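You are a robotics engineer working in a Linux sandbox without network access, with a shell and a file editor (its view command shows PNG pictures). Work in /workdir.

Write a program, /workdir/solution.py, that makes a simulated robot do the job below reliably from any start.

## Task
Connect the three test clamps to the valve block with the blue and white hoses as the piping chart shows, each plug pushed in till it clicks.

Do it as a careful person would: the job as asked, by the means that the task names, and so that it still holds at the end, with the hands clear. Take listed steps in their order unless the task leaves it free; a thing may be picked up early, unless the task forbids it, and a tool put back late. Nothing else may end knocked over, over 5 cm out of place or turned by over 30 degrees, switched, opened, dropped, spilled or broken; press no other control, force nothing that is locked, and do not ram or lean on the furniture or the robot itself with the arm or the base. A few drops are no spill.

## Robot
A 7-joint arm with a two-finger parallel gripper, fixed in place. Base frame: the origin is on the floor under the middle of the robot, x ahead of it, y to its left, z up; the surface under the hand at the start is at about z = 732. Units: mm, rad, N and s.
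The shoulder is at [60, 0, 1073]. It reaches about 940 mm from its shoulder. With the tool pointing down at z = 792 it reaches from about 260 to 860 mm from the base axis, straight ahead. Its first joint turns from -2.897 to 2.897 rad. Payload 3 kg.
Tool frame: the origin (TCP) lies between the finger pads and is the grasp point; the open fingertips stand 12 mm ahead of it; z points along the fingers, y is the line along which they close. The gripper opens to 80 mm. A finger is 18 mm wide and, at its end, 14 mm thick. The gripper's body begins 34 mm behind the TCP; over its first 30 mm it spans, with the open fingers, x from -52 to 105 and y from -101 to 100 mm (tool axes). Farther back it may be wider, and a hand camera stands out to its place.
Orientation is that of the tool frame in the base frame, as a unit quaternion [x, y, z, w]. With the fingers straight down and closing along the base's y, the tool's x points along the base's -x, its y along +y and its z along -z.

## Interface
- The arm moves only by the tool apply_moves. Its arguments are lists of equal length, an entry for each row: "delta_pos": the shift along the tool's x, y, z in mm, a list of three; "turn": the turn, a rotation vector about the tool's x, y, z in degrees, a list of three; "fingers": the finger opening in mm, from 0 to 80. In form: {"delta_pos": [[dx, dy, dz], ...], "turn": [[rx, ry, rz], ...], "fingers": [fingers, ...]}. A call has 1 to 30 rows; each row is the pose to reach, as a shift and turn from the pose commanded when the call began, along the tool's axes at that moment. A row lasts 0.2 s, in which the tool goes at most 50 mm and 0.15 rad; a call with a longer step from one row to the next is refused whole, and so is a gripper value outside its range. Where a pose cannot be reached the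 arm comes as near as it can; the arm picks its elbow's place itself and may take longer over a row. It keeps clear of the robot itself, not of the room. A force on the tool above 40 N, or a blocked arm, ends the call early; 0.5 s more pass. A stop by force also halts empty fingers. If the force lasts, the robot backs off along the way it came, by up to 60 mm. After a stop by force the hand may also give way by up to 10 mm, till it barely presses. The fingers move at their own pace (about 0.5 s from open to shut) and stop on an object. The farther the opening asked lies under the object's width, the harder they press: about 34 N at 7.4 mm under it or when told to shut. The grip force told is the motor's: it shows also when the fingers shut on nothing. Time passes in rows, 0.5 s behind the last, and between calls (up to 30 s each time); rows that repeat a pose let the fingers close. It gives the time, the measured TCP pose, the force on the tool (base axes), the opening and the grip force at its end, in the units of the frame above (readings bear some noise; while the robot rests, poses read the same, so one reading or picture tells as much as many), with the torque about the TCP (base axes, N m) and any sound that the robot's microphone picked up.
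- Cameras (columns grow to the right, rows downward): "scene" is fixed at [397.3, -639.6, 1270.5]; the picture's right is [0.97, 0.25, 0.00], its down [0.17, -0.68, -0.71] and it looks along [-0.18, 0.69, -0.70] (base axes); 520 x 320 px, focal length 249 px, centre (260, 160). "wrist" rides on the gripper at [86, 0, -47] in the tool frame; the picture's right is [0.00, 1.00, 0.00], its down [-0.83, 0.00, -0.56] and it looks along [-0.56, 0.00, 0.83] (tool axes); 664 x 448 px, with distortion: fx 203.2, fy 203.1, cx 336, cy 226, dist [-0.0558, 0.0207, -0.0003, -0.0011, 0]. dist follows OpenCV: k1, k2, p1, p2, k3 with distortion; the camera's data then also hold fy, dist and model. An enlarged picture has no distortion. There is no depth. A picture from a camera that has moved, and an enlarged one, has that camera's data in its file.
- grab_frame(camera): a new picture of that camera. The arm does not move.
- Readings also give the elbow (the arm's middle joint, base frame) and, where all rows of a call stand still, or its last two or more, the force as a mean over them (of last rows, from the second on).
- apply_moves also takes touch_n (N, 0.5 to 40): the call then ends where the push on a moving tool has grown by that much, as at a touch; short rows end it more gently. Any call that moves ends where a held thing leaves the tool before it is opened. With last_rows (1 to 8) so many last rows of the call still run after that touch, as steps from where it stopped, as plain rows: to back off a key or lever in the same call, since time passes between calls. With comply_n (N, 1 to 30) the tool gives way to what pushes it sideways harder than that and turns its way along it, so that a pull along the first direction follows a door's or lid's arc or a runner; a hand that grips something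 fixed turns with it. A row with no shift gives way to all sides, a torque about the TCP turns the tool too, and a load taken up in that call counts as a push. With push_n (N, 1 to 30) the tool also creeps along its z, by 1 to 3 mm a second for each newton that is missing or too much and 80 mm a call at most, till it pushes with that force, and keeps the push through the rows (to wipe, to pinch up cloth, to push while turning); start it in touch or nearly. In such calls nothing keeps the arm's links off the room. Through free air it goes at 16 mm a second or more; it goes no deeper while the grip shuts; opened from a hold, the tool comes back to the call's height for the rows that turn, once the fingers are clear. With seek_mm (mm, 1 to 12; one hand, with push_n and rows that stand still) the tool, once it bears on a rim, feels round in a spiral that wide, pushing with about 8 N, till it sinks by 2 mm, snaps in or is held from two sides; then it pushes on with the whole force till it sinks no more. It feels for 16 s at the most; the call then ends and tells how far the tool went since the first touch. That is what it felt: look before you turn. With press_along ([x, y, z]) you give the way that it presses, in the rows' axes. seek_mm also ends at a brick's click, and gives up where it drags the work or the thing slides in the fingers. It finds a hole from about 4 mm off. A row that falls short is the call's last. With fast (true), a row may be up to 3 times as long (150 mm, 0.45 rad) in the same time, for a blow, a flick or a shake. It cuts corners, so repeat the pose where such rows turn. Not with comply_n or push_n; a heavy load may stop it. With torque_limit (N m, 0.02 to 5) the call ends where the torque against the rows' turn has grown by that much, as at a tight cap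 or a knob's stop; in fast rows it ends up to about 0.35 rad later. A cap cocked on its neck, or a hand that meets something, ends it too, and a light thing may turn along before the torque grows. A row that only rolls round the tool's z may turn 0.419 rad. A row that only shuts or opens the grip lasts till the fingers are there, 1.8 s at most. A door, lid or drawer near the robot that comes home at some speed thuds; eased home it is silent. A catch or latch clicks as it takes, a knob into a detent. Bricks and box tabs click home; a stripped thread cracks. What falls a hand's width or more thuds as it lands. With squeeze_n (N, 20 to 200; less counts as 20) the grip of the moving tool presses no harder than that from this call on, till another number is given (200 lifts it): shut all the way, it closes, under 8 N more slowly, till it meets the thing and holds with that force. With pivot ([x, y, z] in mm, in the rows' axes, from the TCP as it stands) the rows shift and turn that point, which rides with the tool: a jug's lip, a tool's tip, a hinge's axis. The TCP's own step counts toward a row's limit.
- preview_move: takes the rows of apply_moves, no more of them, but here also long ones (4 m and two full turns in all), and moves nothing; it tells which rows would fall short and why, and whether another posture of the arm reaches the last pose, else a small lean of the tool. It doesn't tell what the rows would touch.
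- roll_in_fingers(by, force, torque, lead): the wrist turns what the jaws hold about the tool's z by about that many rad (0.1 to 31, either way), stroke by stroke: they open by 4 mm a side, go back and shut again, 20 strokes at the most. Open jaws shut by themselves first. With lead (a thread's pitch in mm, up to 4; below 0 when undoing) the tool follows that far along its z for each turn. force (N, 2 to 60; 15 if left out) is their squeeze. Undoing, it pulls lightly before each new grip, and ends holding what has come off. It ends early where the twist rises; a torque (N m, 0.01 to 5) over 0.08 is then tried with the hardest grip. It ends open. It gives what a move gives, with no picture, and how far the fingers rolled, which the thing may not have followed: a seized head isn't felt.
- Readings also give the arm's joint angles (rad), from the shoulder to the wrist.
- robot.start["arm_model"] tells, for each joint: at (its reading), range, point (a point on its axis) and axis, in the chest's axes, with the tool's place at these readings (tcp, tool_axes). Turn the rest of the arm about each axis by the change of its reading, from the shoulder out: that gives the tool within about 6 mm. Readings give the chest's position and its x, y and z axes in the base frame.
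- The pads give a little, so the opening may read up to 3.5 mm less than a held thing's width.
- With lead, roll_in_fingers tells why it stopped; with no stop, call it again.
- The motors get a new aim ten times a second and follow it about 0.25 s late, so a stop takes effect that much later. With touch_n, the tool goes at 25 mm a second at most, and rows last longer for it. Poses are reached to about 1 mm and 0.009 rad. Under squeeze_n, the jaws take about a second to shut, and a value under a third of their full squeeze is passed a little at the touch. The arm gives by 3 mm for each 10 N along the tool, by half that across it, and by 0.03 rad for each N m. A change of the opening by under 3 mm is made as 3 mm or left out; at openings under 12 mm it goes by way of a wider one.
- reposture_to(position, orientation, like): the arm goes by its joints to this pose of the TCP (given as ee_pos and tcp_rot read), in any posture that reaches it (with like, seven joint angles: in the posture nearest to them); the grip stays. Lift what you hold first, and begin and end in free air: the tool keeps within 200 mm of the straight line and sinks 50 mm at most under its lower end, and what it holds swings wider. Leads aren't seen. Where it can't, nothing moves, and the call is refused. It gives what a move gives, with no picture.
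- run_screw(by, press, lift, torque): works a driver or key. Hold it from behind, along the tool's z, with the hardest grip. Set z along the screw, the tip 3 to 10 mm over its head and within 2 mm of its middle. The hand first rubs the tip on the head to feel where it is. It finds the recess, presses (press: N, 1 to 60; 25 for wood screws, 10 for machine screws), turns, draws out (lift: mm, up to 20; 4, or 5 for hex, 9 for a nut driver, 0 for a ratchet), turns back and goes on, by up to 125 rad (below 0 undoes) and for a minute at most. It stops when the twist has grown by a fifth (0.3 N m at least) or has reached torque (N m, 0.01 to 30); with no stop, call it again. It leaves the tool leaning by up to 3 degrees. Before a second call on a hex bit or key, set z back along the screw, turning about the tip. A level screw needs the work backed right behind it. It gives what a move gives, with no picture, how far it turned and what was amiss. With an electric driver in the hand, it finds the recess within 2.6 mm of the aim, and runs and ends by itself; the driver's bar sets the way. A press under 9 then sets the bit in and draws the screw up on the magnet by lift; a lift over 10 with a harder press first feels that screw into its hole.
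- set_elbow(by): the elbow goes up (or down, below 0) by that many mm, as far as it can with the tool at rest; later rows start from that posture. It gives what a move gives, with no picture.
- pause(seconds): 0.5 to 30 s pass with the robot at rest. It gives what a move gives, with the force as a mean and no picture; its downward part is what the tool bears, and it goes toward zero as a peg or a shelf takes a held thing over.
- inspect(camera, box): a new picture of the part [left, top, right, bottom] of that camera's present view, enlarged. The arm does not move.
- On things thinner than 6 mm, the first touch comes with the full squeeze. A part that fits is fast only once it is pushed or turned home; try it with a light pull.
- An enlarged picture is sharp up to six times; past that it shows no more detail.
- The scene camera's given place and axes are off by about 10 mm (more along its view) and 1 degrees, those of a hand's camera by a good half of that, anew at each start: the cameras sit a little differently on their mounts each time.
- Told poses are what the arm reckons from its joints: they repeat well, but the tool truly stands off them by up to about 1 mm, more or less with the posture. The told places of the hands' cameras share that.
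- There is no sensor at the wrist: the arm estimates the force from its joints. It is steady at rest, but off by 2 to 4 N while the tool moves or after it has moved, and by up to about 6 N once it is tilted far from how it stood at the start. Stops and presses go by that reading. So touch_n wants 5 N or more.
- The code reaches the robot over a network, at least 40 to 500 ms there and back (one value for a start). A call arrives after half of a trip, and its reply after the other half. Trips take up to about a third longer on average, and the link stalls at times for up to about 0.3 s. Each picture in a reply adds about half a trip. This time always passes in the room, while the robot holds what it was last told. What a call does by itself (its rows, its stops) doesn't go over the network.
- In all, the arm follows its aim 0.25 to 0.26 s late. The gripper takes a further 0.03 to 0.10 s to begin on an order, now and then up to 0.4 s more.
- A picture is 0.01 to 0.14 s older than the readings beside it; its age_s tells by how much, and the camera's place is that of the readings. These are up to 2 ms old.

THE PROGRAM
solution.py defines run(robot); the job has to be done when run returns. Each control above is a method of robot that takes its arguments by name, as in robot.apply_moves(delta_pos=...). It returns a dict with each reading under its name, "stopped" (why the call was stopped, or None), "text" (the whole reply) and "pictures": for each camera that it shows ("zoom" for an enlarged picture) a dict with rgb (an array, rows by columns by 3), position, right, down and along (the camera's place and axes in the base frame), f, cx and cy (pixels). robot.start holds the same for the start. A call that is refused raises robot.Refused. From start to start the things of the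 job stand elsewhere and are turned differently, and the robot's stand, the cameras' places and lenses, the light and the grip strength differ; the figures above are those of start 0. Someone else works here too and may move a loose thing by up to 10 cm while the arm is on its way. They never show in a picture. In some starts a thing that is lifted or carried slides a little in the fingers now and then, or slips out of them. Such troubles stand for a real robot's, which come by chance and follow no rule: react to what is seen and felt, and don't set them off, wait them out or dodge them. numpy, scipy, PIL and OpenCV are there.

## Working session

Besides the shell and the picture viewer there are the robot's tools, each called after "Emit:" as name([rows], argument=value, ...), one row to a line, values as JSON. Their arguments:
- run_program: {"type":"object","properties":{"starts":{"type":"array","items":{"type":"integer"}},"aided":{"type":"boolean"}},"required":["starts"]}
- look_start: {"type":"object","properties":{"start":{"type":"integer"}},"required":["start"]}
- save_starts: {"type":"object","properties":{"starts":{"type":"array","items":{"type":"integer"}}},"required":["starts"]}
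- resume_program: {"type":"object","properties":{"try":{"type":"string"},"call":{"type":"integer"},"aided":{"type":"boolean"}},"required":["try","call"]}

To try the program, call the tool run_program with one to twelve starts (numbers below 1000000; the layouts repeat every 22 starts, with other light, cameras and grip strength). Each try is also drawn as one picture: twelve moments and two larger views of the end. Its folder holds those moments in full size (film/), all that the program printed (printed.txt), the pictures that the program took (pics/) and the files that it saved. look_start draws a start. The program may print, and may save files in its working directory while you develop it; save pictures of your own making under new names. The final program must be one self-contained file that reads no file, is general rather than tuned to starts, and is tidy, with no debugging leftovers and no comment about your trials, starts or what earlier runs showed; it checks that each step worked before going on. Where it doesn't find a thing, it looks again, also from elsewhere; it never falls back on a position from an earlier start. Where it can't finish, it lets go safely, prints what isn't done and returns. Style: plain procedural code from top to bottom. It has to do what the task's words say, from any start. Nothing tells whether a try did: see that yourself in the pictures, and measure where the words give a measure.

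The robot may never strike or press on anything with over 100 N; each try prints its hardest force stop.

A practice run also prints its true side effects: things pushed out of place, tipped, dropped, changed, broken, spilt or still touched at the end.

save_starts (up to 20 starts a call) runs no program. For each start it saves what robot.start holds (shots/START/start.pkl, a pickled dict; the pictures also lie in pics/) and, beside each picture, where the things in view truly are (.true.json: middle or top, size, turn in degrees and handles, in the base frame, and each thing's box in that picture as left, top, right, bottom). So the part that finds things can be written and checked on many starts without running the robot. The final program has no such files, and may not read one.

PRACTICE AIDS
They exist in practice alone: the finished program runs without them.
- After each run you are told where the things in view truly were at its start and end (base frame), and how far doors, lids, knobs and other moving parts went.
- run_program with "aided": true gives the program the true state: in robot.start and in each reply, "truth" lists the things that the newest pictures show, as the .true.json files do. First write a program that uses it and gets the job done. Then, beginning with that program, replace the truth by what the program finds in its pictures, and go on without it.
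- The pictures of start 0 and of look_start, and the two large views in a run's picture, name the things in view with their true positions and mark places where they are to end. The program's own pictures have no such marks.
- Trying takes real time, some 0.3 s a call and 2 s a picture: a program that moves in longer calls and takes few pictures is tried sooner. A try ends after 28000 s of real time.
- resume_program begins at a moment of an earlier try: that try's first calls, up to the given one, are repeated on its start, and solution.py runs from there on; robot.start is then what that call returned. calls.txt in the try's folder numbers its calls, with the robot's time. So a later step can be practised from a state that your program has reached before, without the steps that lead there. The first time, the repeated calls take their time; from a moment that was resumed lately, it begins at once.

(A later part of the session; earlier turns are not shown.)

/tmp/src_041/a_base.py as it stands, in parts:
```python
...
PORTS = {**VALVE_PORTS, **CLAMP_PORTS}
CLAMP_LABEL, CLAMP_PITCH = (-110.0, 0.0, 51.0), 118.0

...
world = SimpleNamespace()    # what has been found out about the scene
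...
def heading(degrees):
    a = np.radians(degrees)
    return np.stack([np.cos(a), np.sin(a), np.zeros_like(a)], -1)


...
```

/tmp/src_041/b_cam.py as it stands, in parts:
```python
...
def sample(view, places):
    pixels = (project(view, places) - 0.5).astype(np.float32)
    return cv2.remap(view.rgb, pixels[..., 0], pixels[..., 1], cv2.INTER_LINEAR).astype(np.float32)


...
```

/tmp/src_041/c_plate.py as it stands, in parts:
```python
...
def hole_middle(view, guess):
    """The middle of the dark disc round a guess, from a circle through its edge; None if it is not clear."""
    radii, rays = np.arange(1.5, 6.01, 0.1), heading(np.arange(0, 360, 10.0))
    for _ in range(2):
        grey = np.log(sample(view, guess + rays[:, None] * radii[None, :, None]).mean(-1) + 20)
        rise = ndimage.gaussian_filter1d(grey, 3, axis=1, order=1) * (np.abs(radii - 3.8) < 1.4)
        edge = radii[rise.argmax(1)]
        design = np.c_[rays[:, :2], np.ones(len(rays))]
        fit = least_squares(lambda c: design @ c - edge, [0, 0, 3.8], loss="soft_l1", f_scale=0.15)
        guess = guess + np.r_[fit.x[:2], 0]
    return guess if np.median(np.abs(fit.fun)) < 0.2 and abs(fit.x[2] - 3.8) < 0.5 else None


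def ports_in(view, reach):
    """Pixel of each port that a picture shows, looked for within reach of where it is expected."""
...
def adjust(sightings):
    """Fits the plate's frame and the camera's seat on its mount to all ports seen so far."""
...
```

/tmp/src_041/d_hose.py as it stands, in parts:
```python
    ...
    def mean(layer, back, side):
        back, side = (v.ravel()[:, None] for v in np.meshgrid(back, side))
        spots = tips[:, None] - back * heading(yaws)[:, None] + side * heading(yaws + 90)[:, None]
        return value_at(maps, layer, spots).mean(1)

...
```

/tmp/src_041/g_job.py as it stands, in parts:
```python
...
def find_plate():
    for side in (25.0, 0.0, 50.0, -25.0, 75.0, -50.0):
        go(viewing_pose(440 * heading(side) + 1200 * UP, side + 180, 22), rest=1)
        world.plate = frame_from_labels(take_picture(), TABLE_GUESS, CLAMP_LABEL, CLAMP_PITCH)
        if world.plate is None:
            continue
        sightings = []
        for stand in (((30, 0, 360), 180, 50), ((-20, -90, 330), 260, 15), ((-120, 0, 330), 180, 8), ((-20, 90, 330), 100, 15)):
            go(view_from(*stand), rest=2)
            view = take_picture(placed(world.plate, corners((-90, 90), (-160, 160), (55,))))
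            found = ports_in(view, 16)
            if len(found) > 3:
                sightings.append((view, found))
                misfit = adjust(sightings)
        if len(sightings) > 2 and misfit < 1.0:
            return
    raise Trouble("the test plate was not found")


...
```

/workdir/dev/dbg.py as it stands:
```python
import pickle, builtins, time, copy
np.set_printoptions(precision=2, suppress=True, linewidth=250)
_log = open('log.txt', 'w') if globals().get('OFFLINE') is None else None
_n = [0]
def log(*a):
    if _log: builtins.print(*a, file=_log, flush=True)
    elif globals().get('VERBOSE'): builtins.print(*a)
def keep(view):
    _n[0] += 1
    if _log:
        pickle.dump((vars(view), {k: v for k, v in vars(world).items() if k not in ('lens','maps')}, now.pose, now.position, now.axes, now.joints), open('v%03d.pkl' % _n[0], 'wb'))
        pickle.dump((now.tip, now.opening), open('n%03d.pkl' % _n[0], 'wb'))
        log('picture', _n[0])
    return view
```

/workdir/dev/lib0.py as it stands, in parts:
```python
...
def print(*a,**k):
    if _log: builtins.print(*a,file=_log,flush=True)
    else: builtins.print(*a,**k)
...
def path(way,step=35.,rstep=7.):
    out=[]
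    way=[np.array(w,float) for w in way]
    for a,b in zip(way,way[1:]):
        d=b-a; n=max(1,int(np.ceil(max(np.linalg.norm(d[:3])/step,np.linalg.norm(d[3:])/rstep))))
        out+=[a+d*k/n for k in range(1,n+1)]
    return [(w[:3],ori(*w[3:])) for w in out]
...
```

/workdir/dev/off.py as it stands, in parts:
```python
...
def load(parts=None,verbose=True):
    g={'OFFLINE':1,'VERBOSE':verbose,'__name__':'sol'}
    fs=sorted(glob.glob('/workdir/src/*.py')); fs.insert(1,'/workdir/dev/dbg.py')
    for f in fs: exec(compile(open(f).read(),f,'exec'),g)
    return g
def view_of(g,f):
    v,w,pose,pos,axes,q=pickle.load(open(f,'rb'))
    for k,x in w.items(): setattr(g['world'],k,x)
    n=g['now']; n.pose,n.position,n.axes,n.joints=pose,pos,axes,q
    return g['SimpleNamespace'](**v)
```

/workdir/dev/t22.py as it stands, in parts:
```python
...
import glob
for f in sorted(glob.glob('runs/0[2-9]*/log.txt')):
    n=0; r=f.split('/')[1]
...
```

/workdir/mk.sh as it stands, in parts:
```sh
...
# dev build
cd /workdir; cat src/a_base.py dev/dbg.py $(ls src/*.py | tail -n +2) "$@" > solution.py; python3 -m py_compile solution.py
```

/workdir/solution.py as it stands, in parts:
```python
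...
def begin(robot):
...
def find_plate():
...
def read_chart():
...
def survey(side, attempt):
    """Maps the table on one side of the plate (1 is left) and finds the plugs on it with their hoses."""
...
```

View /workdir/v/a.png

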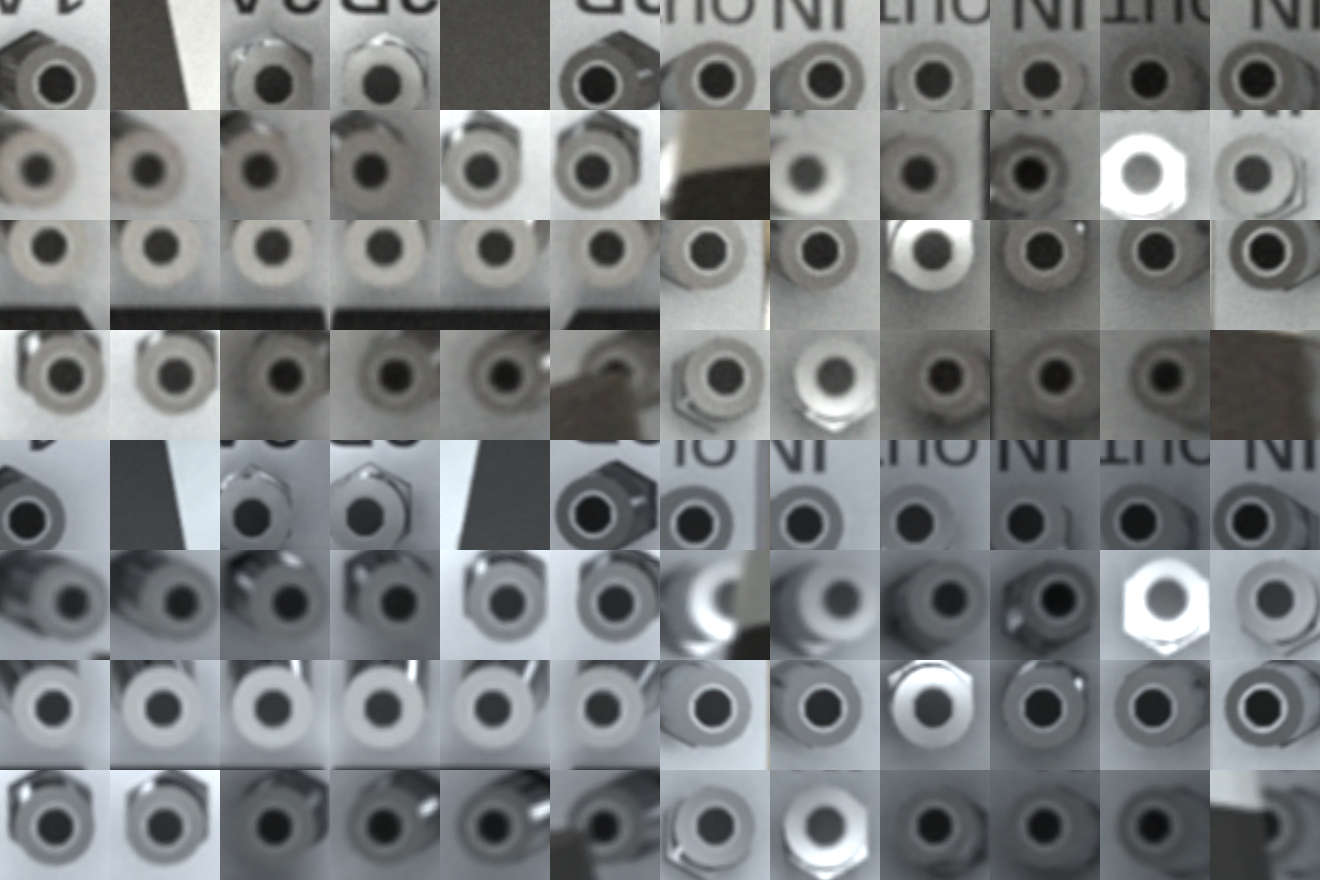

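```bash
cd /workdir; cat > dev/t25.py <<'E'
import sys,time,glob; sys.path.insert(0,'dev'); from off import *
g=load(verbose=False); globals().update(g)
R=[]
def mk(lin):
  def hm(view, guess):
    radii, rays = np.arange(1.5, 6.01, 0.1), heading(np.arange(0, 360, 10.0))
    for _ in range(2):
        grey = sample(view, guess + rays[:, None] * radii[None, :, None]).mean(-1)
        if not lin: grey=np.log(grey+20)
        rise = ndimage.gaussian_filter1d(grey, 3, axis=1, order=1) * (np.abs(radii - (3.6 if lin else 3.8)) < 1.4)
        edge = radii[rise.argmax(1)]
        design = np.c_[rays[:, :2], np.ones(len(rays))]
        fit = least_squares(lambda c: design @ c - edge, [0, 0, 3.8], loss="soft_l1", f_scale=0.15)
        guess = guess + np.r_[fit.x[:2], 0]
    R.append((np.median(np.abs(fit.fun)),fit.x[2]))
    if lin: return guess if np.median(np.abs(fit.fun)) < 0.2 and abs(fit.x[2] - 3.6) < 0.8 else None
    return guess if np.median(np.abs(fit.fun)) < 0.2 and abs(fit.x[2] - 3.8) < 0.5 else None
  return hm
for d in sorted(glob.glob('runs/03[48]_*')+glob.glob('runs/041_*')):
    out=[]
    for lin in (0,1):
        g['hole_middle']=mk(lin); R.clear()
        V=[view_of(g,f'{d}/v{n:03d}.pkl') for n in range(5,1,-1)][::-1]
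        S=[]; n=[]
        for v in V:
            f=ports_in(v,16); n.append(len(f))
            if len(f)>3: S.append((v,f)); m=adjust(S)
        r=np.array(R)[:,1]
        print(d[5:],lin,n,world.plate,world.mount[:3],np.degrees(world.mount[3:]),'%.2f'%m,'r',np.percentile(r,[0,10,50,90,100]))
E
python3 dev/t25.py
```

```text
034_start121 0 [10, 9, 12, 8] [356.57 356.81 720.5   44.81] [2.71 0.34 8.35] [ 0.63  0.29 -0.04] 0.06 r [2.89 3.28 3.55 3.75 4.04]
034_start121 1 [10, 11, 12, 11] [356.57 356.82 720.49  44.81] [2.67 0.3  8.36] [ 0.63  0.3  -0.04] 0.07 r [3.32 3.59 3.77 3.89 4.22]
034_start122 0 [10, 11, 12, 9] [454.18  99.69 720.97   0.05] [2.37 1.37 2.03] [-0.08 -0.16 -0.56] 0.10 r [3.29 3.46 3.66 3.8  4.1 ]
034_start122 1 [10, 11, 12, 10] [454.18  99.69 720.97   0.05] [2.38 1.36 2.03] [-0.08 -0.17 -0.57] 0.10 r [3.59 3.67 3.81 3.93 4.22]
034_start123 0 [10, 7, 12, 4] [285.55 427.73 719.96  45.06] [6.   0.38 6.25] [-0.51 -0.17 -0.08] 0.12 r [2.85 3.11 3.47 3.67 4.04]
034_start123 1 [10, 11, 12, 10] [285.56 427.71 719.99  45.06] [5.94 0.3  6.23] [-0.53 -0.16 -0.08] 0.13 r [3.25 3.42 3.69 3.82 4.22]
034_start124 0 [10, 9, 12, 7] [454.95 100.97 719.86   0.23] [-1.83  3.69 -2.  ] [ 0.3  -0.17  0.38] 0.08 r [3.   3.26 3.52 3.72 4.05]
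034_start124 1 [10, 10, 12, 11] [454.94 100.98 719.88   0.24] [-1.87  3.72 -2.02] [ 0.31 -0.16  0.38] 0.07 r [3.34 3.54 3.71 3.87 4.24]
034_start125 0 [10, 10, 12, 8] [455.05   0.14 720.84   0.16] [-0.41  0.64 -9.11] [-0.33 -0.16  0.39] 0.07 r [2.43 3.39 3.55 3.73 4.14]
034_start125 1 [10, 10, 12, 10] [455.05   0.14 720.85   0.16] [-0.41  0.58 -9.13] [-0.34 -0.16  0.39] 0.08 r [2.37 3.59 3.73 3.84 4.28]
034_start126 0 [10, 10, 12, 8] [357.31 356.84 720.74  44.97] [-1.17 -1.86 -7.31] [-0.12 -0.09  0.32] 0.06 r [2.61 3.42 3.57 3.75 4.09]
034_start126 1 [10, 10, 12, 10] [357.31 356.84 720.77  44.97] [-1.15 -1.81 -7.35] [-0.12 -0.09  0.32] 0.06 r [3.05 3.62 3.77 3.87 4.26]
034_start127 0 [9, 10, 12, 10] [454.8   -0.19 720.74  -0.05] [ -2.42   4.11 -15.56] [ 0.51 -0.    0.63] 0.06 r [2.76 3.48 3.66 3.83 4.18]
034_start127 1 [9, 10, 12, 10] [454.8   -0.18 720.74  -0.06] [ -2.42   4.08 -15.57] [0.51 0.   0.64] 0.06 r [3.01 3.62 3.79 3.91 4.28]
034_start128 0 [10, 10, 12, 10] [356.99 428.   721.    45.05] [ 3.08  3.54 -3.11] [0.29 0.14 0.51] 0.08 r [3.29 3.58 3.74 3.86 4.27]
034_start128 1 [10, 11, 12, 10] [357.   427.99 721.01  45.05] [ 3.1   3.51 -3.13] [0.29 0.14 0.5 ] 0.08 r [3.51 3.76 3.85 3.98 4.4 ]
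038_start221 0 [10, 10, 12, 9] [605.97  49.28 721.     0.01] [1.82 2.32 0.13] [0.17 0.19 0.18] 0.08 r [3.21 3.41 3.61 3.78 4.15]
038_start221 1 [10, 11, 12, 10] [605.97  49.27 720.99   0.02] [1.86 2.24 0.12] [0.16 0.18 0.17] 0.09 r [3.56 3.64 3.76 3.93 4.3 ]
038_start222 0 [10, 11, 12, 11] [286.76 427.87 720.82  44.83] [-2.    0.62  2.94] [-0.02 -0.18 -0.41] 0.07 r [3.44 3.62 3.82 3.91 4.2 ]
038_start222 1 [10, 11, 12, 11] [286.77 427.87 720.83  44.83] [-2.01  0.61  2.92] [-0.03 -0.18 -0.41] 0.08 r [3.65 3.8  3.91 3.98 4.39]
038_start223 0 [10, 9, 12, 6] [427.69 357.02 720.93  45.12] [ 1.22 -2.66  0.53] [-0.84  0.13 -0.47] 0.07 r [2.83 3.24 3.51 3.7  4.08]
038_start223 1 [10, 11, 12, 12] [427.67 357.02 720.95  45.12] [ 1.14 -2.59  0.51] [-0.82  0.15 -0.46] 0.06 r [3.29 3.52 3.69 3.83 4.25]
038_start224 0 [10, 10, 12, 10] [406.18  50.1  720.99   0.1 ] [  0.64  -0.8  -10.35] [-0.42 -0.5  -0.04] 0.18 r [2.84 3.57 3.78 3.91 4.27]
038_start224 1 [10, 10, 12, 10] [406.19  50.1  720.99   0.1 ] [  0.65  -0.87 -10.35] [-0.43 -0.5  -0.04] 0.18 r [2.89 3.71 3.9  3.98 4.38]
038_start226 0 [10, 12, 12, 10] [454.81  50.95 720.35   0.08] [ 8.88 -1.28 -7.45] [ 0.47 -0.14 -0.43] 0.12 r [3.29 3.61 3.74 3.91 4.2 ]
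038_start226 1 [10, 12, 12, 10] [454.81  50.96 720.36   0.08] [ 8.9  -1.32 -7.46] [ 0.47 -0.14 -0.42] 0.13 r [3.19 3.74 3.87 4.   4.39]
038_start229 0 [10, 11, 12, 10] [405.19 149.66 721.03  -0.01] [ 1.96 -2.05 -4.46] [-0.01 -0.47  0.45] 0.05 r [3.45 3.58 3.73 3.87 4.23]
038_start229 1 [10, 11, 12, 10] [405.18 149.66 721.03  -0.  ] [ 1.96 -2.03 -4.46] [-0.01 -0.47  0.45] 0.05 r [3.66 3.74 3.86 3.99 4.39]
038_start230 0 [10, 10, 12, 10] [320.96 462.41 719.88  45.01] [ -3.64   2.44 -10.47] [-0.69 -0.   -0.48] 0.10 r [3.26 3.46 3.61 3.78 4.17]
038_start230 1 [10, 10, 12, 11] [320.97 462.41 719.9   45.01] [ -3.62   2.45 -10.49] [-0.69 -0.01 -0.48] 0.11 r [3.53 3.64 3.76 3.92 4.3 ]
038_start231 0 [12, 12, 12, 8] [357.67 356.49 720.72  45.09] [-1.51 -6.62 17.01] [-0.37  0.26 -0.81] 0.07 r [3.02 3.39 3.68 3.88 4.02]
038_start231 1 [12, 12, 12, 12] [357.67 356.51 720.7   45.09] [-1.49 -6.68 17.01] [-0.39  0.26 -0.81] 0.09 r [3.43 3.64 3.84 4.01 4.21]
038_start233 0 [10, 5, 12, 5] [286.27 427.28 721.34  45.16] [-2.63  3.71  4.06] [0.37 0.2  0.12] 0.13 r [2.79 3.16 3.47 3.73 3.98]
038_start233 1 [10, 10, 12, 11] [286.29 427.27 721.27  45.17] [-2.65  3.69  4.06] [0.36 0.19 0.12] 0.12 r [3.13 3.43 3.66 3.86 4.2 ]
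038_start239 0 [10, 7, 12, 5] [454.48  99.95 720.34  -0.08] [0.72 1.82 7.97] [-0.37 -0.41  0.21] 0.11 r [2.83 3.15 3.5  3.71 4.04]
038_start239 1 [10, 11, 12, 11] [454.45  99.92 720.41  -0.08] [0.7  1.88 7.97] [-0.35 -0.41  0.21] 0.10 r [3.19 3.49 3.72 3.86 4.25]
038_start240 0 [12, 6, 7, 2] [357.32 427.24 721.06  45.04] [ 2.01 -8.15 11.06] [ 0.19 -0.19  0.02] 0.05 r [2.59 2.79 3.33 3.59 3.88]
038_start240 1 [12, 12, 12, 12] [357.33 427.44 721.04  45.07] [ 1.84 -8.02 11.14] [ 0.18 -0.15 -0.02] 0.10 r [2.92 3.16 3.56 3.75 4.15]
038_start241 0 [10, 8, 12, 7] [427.25 428.19 720.69  45.59] [ 2.13 -4.83  0.68] [-0.38  0.23 -0.73] 0.10 r [2.81 2.98 3.44 3.69 4.12]
038_start241 1 [10, 11, 12, 12] [427.26 428.2  720.69  45.6 ] [ 2.09 -4.84  0.65] [-0.39  0.24 -0.74] 0.11 r [3.15 3.37 3.65 3.82 4.29]
041_start332 0 [10, 5, 12, 4] [286.73 427.8  721.33  44.8 ] [ 1.33 -2.34  1.51] [-1.23 -0.37  0.35] 0.08 r [2.6  2.97 3.38 3.61 3.98]
041_start332 1 [10, 11, 12, 11] [286.74 427.77 721.41  44.82] [ 1.29 -2.31  1.49] [-1.22 -0.37  0.34] 0.10 r [2.9  3.25 3.59 3.76 4.21]
041_start334 0 [10, 11, 12, 8] [405.51  49.93 720.75   0.03] [ 1.4  -2.01 15.1 ] [-0.14  0.26 -0.44] 0.05 r [3.1  3.31 3.63 3.86 4.07]
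041_start334 1 [10, 12, 12, 12] [405.51  49.94 720.76   0.03] [ 1.4  -1.95 15.09] [-0.13  0.26 -0.44] 0.05 r [3.41 3.62 3.78 3.98 4.27]
041_start335 0 [10, 12, 12, 12] [404.79 100.43 720.65   0.04] [-4.15 -6.03 10.65] [ 0.27 -0.51  0.02] 0.13 r [3.12 3.5  3.8  3.92 4.01]
041_start335 1 [10, 12, 12, 12] [404.79 100.43 720.66   0.05] [-4.19 -6.   10.64] [ 0.28 -0.51  0.01] 0.12 r [3.14 3.75 3.92 4.01 4.17]
041_start336 0 [10, 11, 12, 11] [454.95  49.98 720.52   0.2 ] [-4.3  -1.75  0.48] [-0.68 -0.32 -0.57] 0.08 r [3.33 3.52 3.72 3.84 4.05]
041_start336 1 [10, 11, 12, 11] [454.96  49.98 720.51   0.2 ] [-4.29 -1.77  0.48] [-0.68 -0.32 -0.57] 0.07 r [3.57 3.72 3.84 3.92 4.24]
041_start337 0 [10, 3, 9, 2] [287.17 426.19 720.61  45.01] [0.03 1.84 6.32] [0.13 0.11 0.17] 0.06 r [2.79 2.98 3.34 3.59 3.92]
041_start337 1 [10, 11, 12, 11] [286.02 427.93 720.6   45.  ] [2.04 2.06 6.37] [0.09 0.12 0.18] 0.06 r [3.03 3.29 3.6  3.79 4.12]
041_start339 0 [10, 11, 12, 10] [405.56 149.6  721.21   0.53] [-3.21 -0.73  1.81] [ 0.04 -0.2  -1.05] 0.12 r [3.21 3.48 3.67 3.8  4.13]
041_start339 1 [10, 11, 12, 11] [405.56 149.6  721.2    0.54] [-3.24 -0.79  1.83] [ 0.03 -0.19 -1.05] 0.11 r [3.52 3.68 3.82 3.9  4.32]
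041_start342 0 [10, 9, 12, 8] [455.35  99.95 721.38   0.14] [-0.27  0.33 -5.79] [ 0.01 -0.42  0.04] 0.09 r [2.46 3.26 3.51 3.78 4.13]
041_start342 1 [10, 10, 12, 10] [455.35  99.95 721.36   0.15] [-0.27  0.25 -5.79] [-0.01 -0.42  0.04] 0.09 r [2.36 3.52 3.69 3.93 4.3 ]
041_start343 0 [10, 9, 12, 8] [285.66 427.72 719.79  44.81] [  1.34   4.57 -14.54] [ 0.28 -0.23 -0.18] 0.09 r [3.27 3.38 3.55 3.78 4.21]
041_start343 1 [10, 10, 12, 10] [285.66 427.73 719.82  44.82] [  1.31   4.61 -14.55] [ 0.29 -0.23 -0.19] 0.08 r [3.5  3.55 3.73 3.89 4.33]
041_start344 0 [2, 2, 3, 1] [463.84  98.   725.     0.07] [0. 0. 0.] [0. 0. 0.] 0.08 r [2.62 2.85 3.16 3.36 3.79]
041_start344 1 [10, 12, 12, 10] [454.7   99.87 720.95  -0.17] [  7.17  -3.39 -12.88] [0.01 0.09 0.38] 0.11 r [2.94 3.2  3.47 3.76 4.19]
041_start345 0 [10, 11, 12, 9] [454.6   -0.27 719.99   0.01] [ 3.6  -1.55 -1.58] [0.15 0.21 0.18] 0.08 r [3.28 3.48 3.63 3.82 4.17]
041_start345 1 [10, 11, 12, 10] [454.6   -0.27 720.02   0.01] [ 3.6  -1.52 -1.61] [0.15 0.21 0.17] 0.09 r [3.58 3.69 3.79 3.94 4.32]
041_start347 0 [12, 12, 12, 8] [454.56   0.46 720.83  -0.37] [ 1.36 -7.88  0.92] [ 0.17 -0.18  0.17] 0.11 r [3.01 3.36 3.6  3.79 4.17]
041_start347 1 [12, 12, 12, 12] [454.57   0.44 720.89  -0.37] [ 1.37 -7.73  0.88] [ 0.2  -0.19  0.17] 0.13 r [3.45 3.62 3.76 3.9  4.38]
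041_start349 0 [10, 12, 12, 9] [453.96 100.53 721.    -0.8 ] [-0.04  1.39 10.28] [-0.51 -0.29  0.6 ] 0.20 r [3.18 3.44 3.67 3.89 4.05]
041_start349 1 [10, 12, 12, 11] [453.95 100.54 720.98  -0.8 ] [-0.05  1.33 10.29] [-0.52 -0.28  0.6 ] 0.17 r [3.47 3.7  3.82 4.   4.23]
```

```bash
cd /workdir; python3 - <<'E'
p='src/c_plate.py'; s=open(p).read()
s=s.replace("""        grey = np.log(sample(view, guess + rays[:, None] * radii[None, :, None]).mean(-1) + 20)
        rise = ndimage.gaussian_filter1d(grey, 3, axis=1, order=1) * (np.abs(radii - 3.8) < 1.4)""","""        grey = sample(view, guess + rays[:, None] * radii[None, :, None]).mean(-1)
        rise = ndimage.gaussian_filter1d(grey, 3, axis=1, order=1) * (np.abs(radii - HOLE_RADIUS) < 1.4)""")
s=s.replace("[0, 0, 3.8]","[0, 0, HOLE_RADIUS]").replace("abs(fit.x[2] - 3.8) < 0.5","abs(fit.x[2] - HOLE_RADIUS) < 0.9")
open(p,'w').write(s)
p='src/a_base.py'; s=open(p).read()
s=s.replace("CLAMP_LABEL, CLAMP_PITCH = (-110.0, 0.0, 51.0), 118.0","CLAMP_LABEL, CLAMP_PITCH, HOLE_RADIUS = (-110.0, 0.0, 51.0), 118.0, 3.7")
open(p,'w').write(s)
p='src/g_job.py'; s=open(p).read()
s=s.replace("ports_in(view, 16)","ports_in(view, 22)")
open(p,'w').write(s)
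E
sed -i "s#runs/0\[2-9\]\*#runs/0[34]*#" dev/t22.py; python3 dev/t22.py 2>&1 | cut -c1-230
```

```text
030_start0 88 IN: 1A:5,26,5 2A:41,20*,0 | OUT: 
030_start5 59 IN: YOUT:75*,40*,80* XIN:0,16,4* | OUT: 80*,80*,80* 80*,80*,74* 80*,80*,80* 80*,80*,68* 80*,80*,80*
030_start5 65 IN: 1A:0,80*,80* | OUT: 80*,80*,80* 80*,80*,79* 80*,80*,80* 77*,39*,80* 80*,80*,70* 80*,80*,80*
030_start5 120 IN: YOUT:0,9*,13 2B:32,12,23 | OUT: 
030_start7 65 IN: 1B:0,18,8* YIN:80*,18*,78* | OUT: 80*,80*,80* 80*,80*,78* 80*,80*,80* 80*,80*,68* 80*,80*,78*
030_start7 73 IN: 1B:18,80*,80* XOUT:0,11,31 | OUT: 80*,80*,80* 80*,80*,77* 80*,80*,80* 80*,21*,80* 80*,80*,66* 80*,80*,77*
030_start7 80 IN: XIN:77*,80*,80* | OUT: 7,80*,80* 80*,80*,80* 80*,80*,74* 80*,80*,80* 80*,18*,80* 80*,80*,68* 80*,80*,79*
030_start7 92 IN: 2A:80*,80*,80* | OUT: 80*,80*,80* 80*,80*,74* 80*,80*,80* 73*,80*,80* 80*,23*,79* 80*,80*,67* 80*,80*,80*
030_start7 118 IN: 1B:76*,80*,80* | OUT: 80*,80*,80* 80*,80*,80* 80*,80*,74* 80*,80*,80* 68*,80*,80* 80*,19*,80* 80*,80*,66* 80*,80*,79*
030_start8 85 IN:  | OUT: 
034_start121 47 IN: 1B:0,9*,4 YOUT:6,6*,0 YIN:80*,27*,74* | OUT: 80*,80*,80* 80*,80*,78* 80*,80*,80* 77,77*,80* 80*,80*,68* 80*,80*,80*
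034_start121 53 IN: 1A:0,6,29 YOUT:5,5*,0 | OUT: 0,10,0 80*,80*,80* 80*,80*,75* 80*,80*,80* 9,78*,80* 80*,21*,75* 80*,80*,68* 80*,80*,80*
034_start122 87 IN: 2A:11,11,30 XIN:0,19,29 | OUT: 
034_start123 45 IN: 1B:0,9,80* 1A:0,9*,2 YIN:80*,26*,75* | OUT: 80*,80*,80* 80*,80*,80* 80*,80*,80* 80*,80*,80* 66*,79,76 80*,80*,65* 80*,80*,80*
034_start123 52 IN:  | OUT: 76*,80*,80* 80*,80*,80* 80*,80*,80* 80*,80*,80* 80*,80*,80* 80*,12,80* 80*,24*,79* 80*,80*,66* 80*,80*,80*
034_start124 95 IN:  | OUT: 
034_start125 82 IN: 1A:0,36,0 | OUT: 
034_start126 72 IN: YIN:2,12*,0 XOUT:0,0,26 1B:0,1*,0 | OUT: 
034_start127 67 IN: 1B:69*,80*,80* YOUT:0,13*,6 YIN:6,14*,10 | OUT: 78*,80*,80* 80*,80*,80* 80*,80*,72* 80*,80*,80* 80*,32,79* 66*,7,80* 80*,80*,65* 80*,80*,77*
034_start127 100 IN: YOUT:0,14*,4 YIN:80*,16*,73* | OUT: 77*,80*,80* 80*,80*,80* 80*,80*,0 80*,80*,80* 80*,38,80* 80*,80*,65* 80*,80*,76*
034_start127 161 IN: YOUT:4,42,0 2B:21,19,13* XIN:0,0,20* | OUT: 
034_start128 76 IN: XOUT:0,1,26 2B:4,7,27 | OUT: 
034_start128 82 IN: YOUT:14,10*,0 3A:28,7,0 | OUT: 0,18,14 62*,65*,80*
034_start128 159 IN:  | OUT: 0,0,25
038_start221 77 IN: YOUT:4,18*,5 1A:15*,19,0 2B:8,1,26 | OUT: 
038_start222 92 IN: XIN:7,20,26 | OUT: 
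038_start223 76 IN: YOUT:4,21*,0 YIN:0,12*,4 2A:30,4,8 | OUT: 
038_start224 91 IN: YOUT:7,31,0 ZOUT:23*,18,8 | OUT: 
038_start229 95 IN: ZOUT:28,6,2 | OUT: 
038_start230 104 IN: YOUT:0,26*,5 2B:39,6,15 | OUT: 
038_start231 87 IN: YOUT:27,5,19 2A:30,8,4 2B:12,0,31 | OUT: 
038_start233 98 IN: YOUT:13,15*,0 YIN:0,13*,5 2B:28,2,24* ZIN:2*,0,0 | OUT: 
038_start239 116 IN: YOUT:0,17*,7 | OUT: 
038_start240 84 IN: YOUT:0,15*,0 2A:35,3,14* 2B:27,14,14 YIN:5,13*,7 | OUT: 
038_start241 75 IN: YOUT:0,20*,0 2B:4,0,32 | OUT: 
041_start332 90 IN: YIN:0,15*,6 2B:0,10,28 | OUT: 
041_start334 80 IN:  | OUT: 
041_start335 96 IN: YIN:5,0*,14 1A:0*,0,8 1B:0,45,14 | OUT: 
041_start336 48 IN: 1B:76*,74*,7 YOUT:0,22*,7 2A:76*,80*,80* YIN:6,14*,16 | OUT: 80*,80*,24 80*,80*,78* 80*,80*,80* 80*,80*,66* 80*,80*,76*
041_start336 85 IN: YOUT:0,18*,0 XIN:0,7,29 YIN:6,16*,18 | OUT: 3*,26,35 80*,80*,80* 80*,80*,78* 80*,80*,80* 80*,80*,65* 80*,80*,78*
041_start336 118 IN: 1B:28,80*,80* YOUT:27,3,4 2A:20,33,20 YIN:20,18*,7 | OUT: 80*,80*,80* 80*,80*,79* 80*,80*,80* 66*,80*,16 80*,80*,63* 80*,80*,77*
041_start336 129 IN: 1A:0,30,10 2A:18,30,27 | OUT: 80*,80*,80* 80*,80*,80* 80*,80*,80* 66*,80*,80* 80*,3,77* 80*,80*,64* 80*,80*,78*
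041_start339 84 IN: 3A:7,35,0 1B:1,3*,20* XIN:0,29,9 | OUT: 
041_start342 116 IN: YOUT:0,14*,0 | OUT: 
041_start343 100 IN: 2B:29,6,24 | OUT: 
041_start345 90 IN: YOUT:4,22*,5 YIN:0,0*,0 | OUT: 
041_start347 86 IN: YOUT:4,19*,5 YIN:11,17*,10 XIN:0,14,18* | OUT: 
041_start349 101 IN: YOUT:11,9*,17 YIN:12,9*,6 2A:0,6*,14 | OUT: 
```

```bash
cd /workdir; cat mk.sh; cat > dev/perc.py <<'E'

def run(robot):
    begin(robot)
    find_plate()
    world.lines = read_chart()
    out = []
    for side in (1, -1):
        maps = survey(side, 0)
        out += ["%s%s%.1f" % (p.colour[0], "+" if p.mate else "-", p.score) for p in maps.plugs]
    print(len(out), *out, "warm %.2f" % world.table_warmth, "".join(c[0] for a, b, c in world.lines))
E
./mk.sh dev/perc.py; tail -12 solution.py
```

```text
#!/bin/bash
# dev build
cd /workdir; cat src/a_base.py dev/dbg.py $(ls src/*.py | tail -n +2) "$@" > solution.py; python3 -m py_compile solution.py
    go(np.r_[over(now.pose, 300.0), now.pose[3:]], step=10.0, touch_n=15)
    print("Not connected:", ", ".join(f"{valve} to {clamp}" for valve, clamp, _ in lines_left()) or "none, but the last check failed")

def run(robot):
    begin(robot)
    find_plate()
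    world.lines = read_chart()
    out = []
    for side in (1, -1):
        maps = survey(side, 0)
        out += ["%s%s%.1f" % (p.colour[0], "+" if p.mate else "-", p.score) for p in maps.plugs]
    print(len(out), *out, "warm %.2f" % world.table_warmth, "".join(c[0] for a, b, c in world.lines))
```

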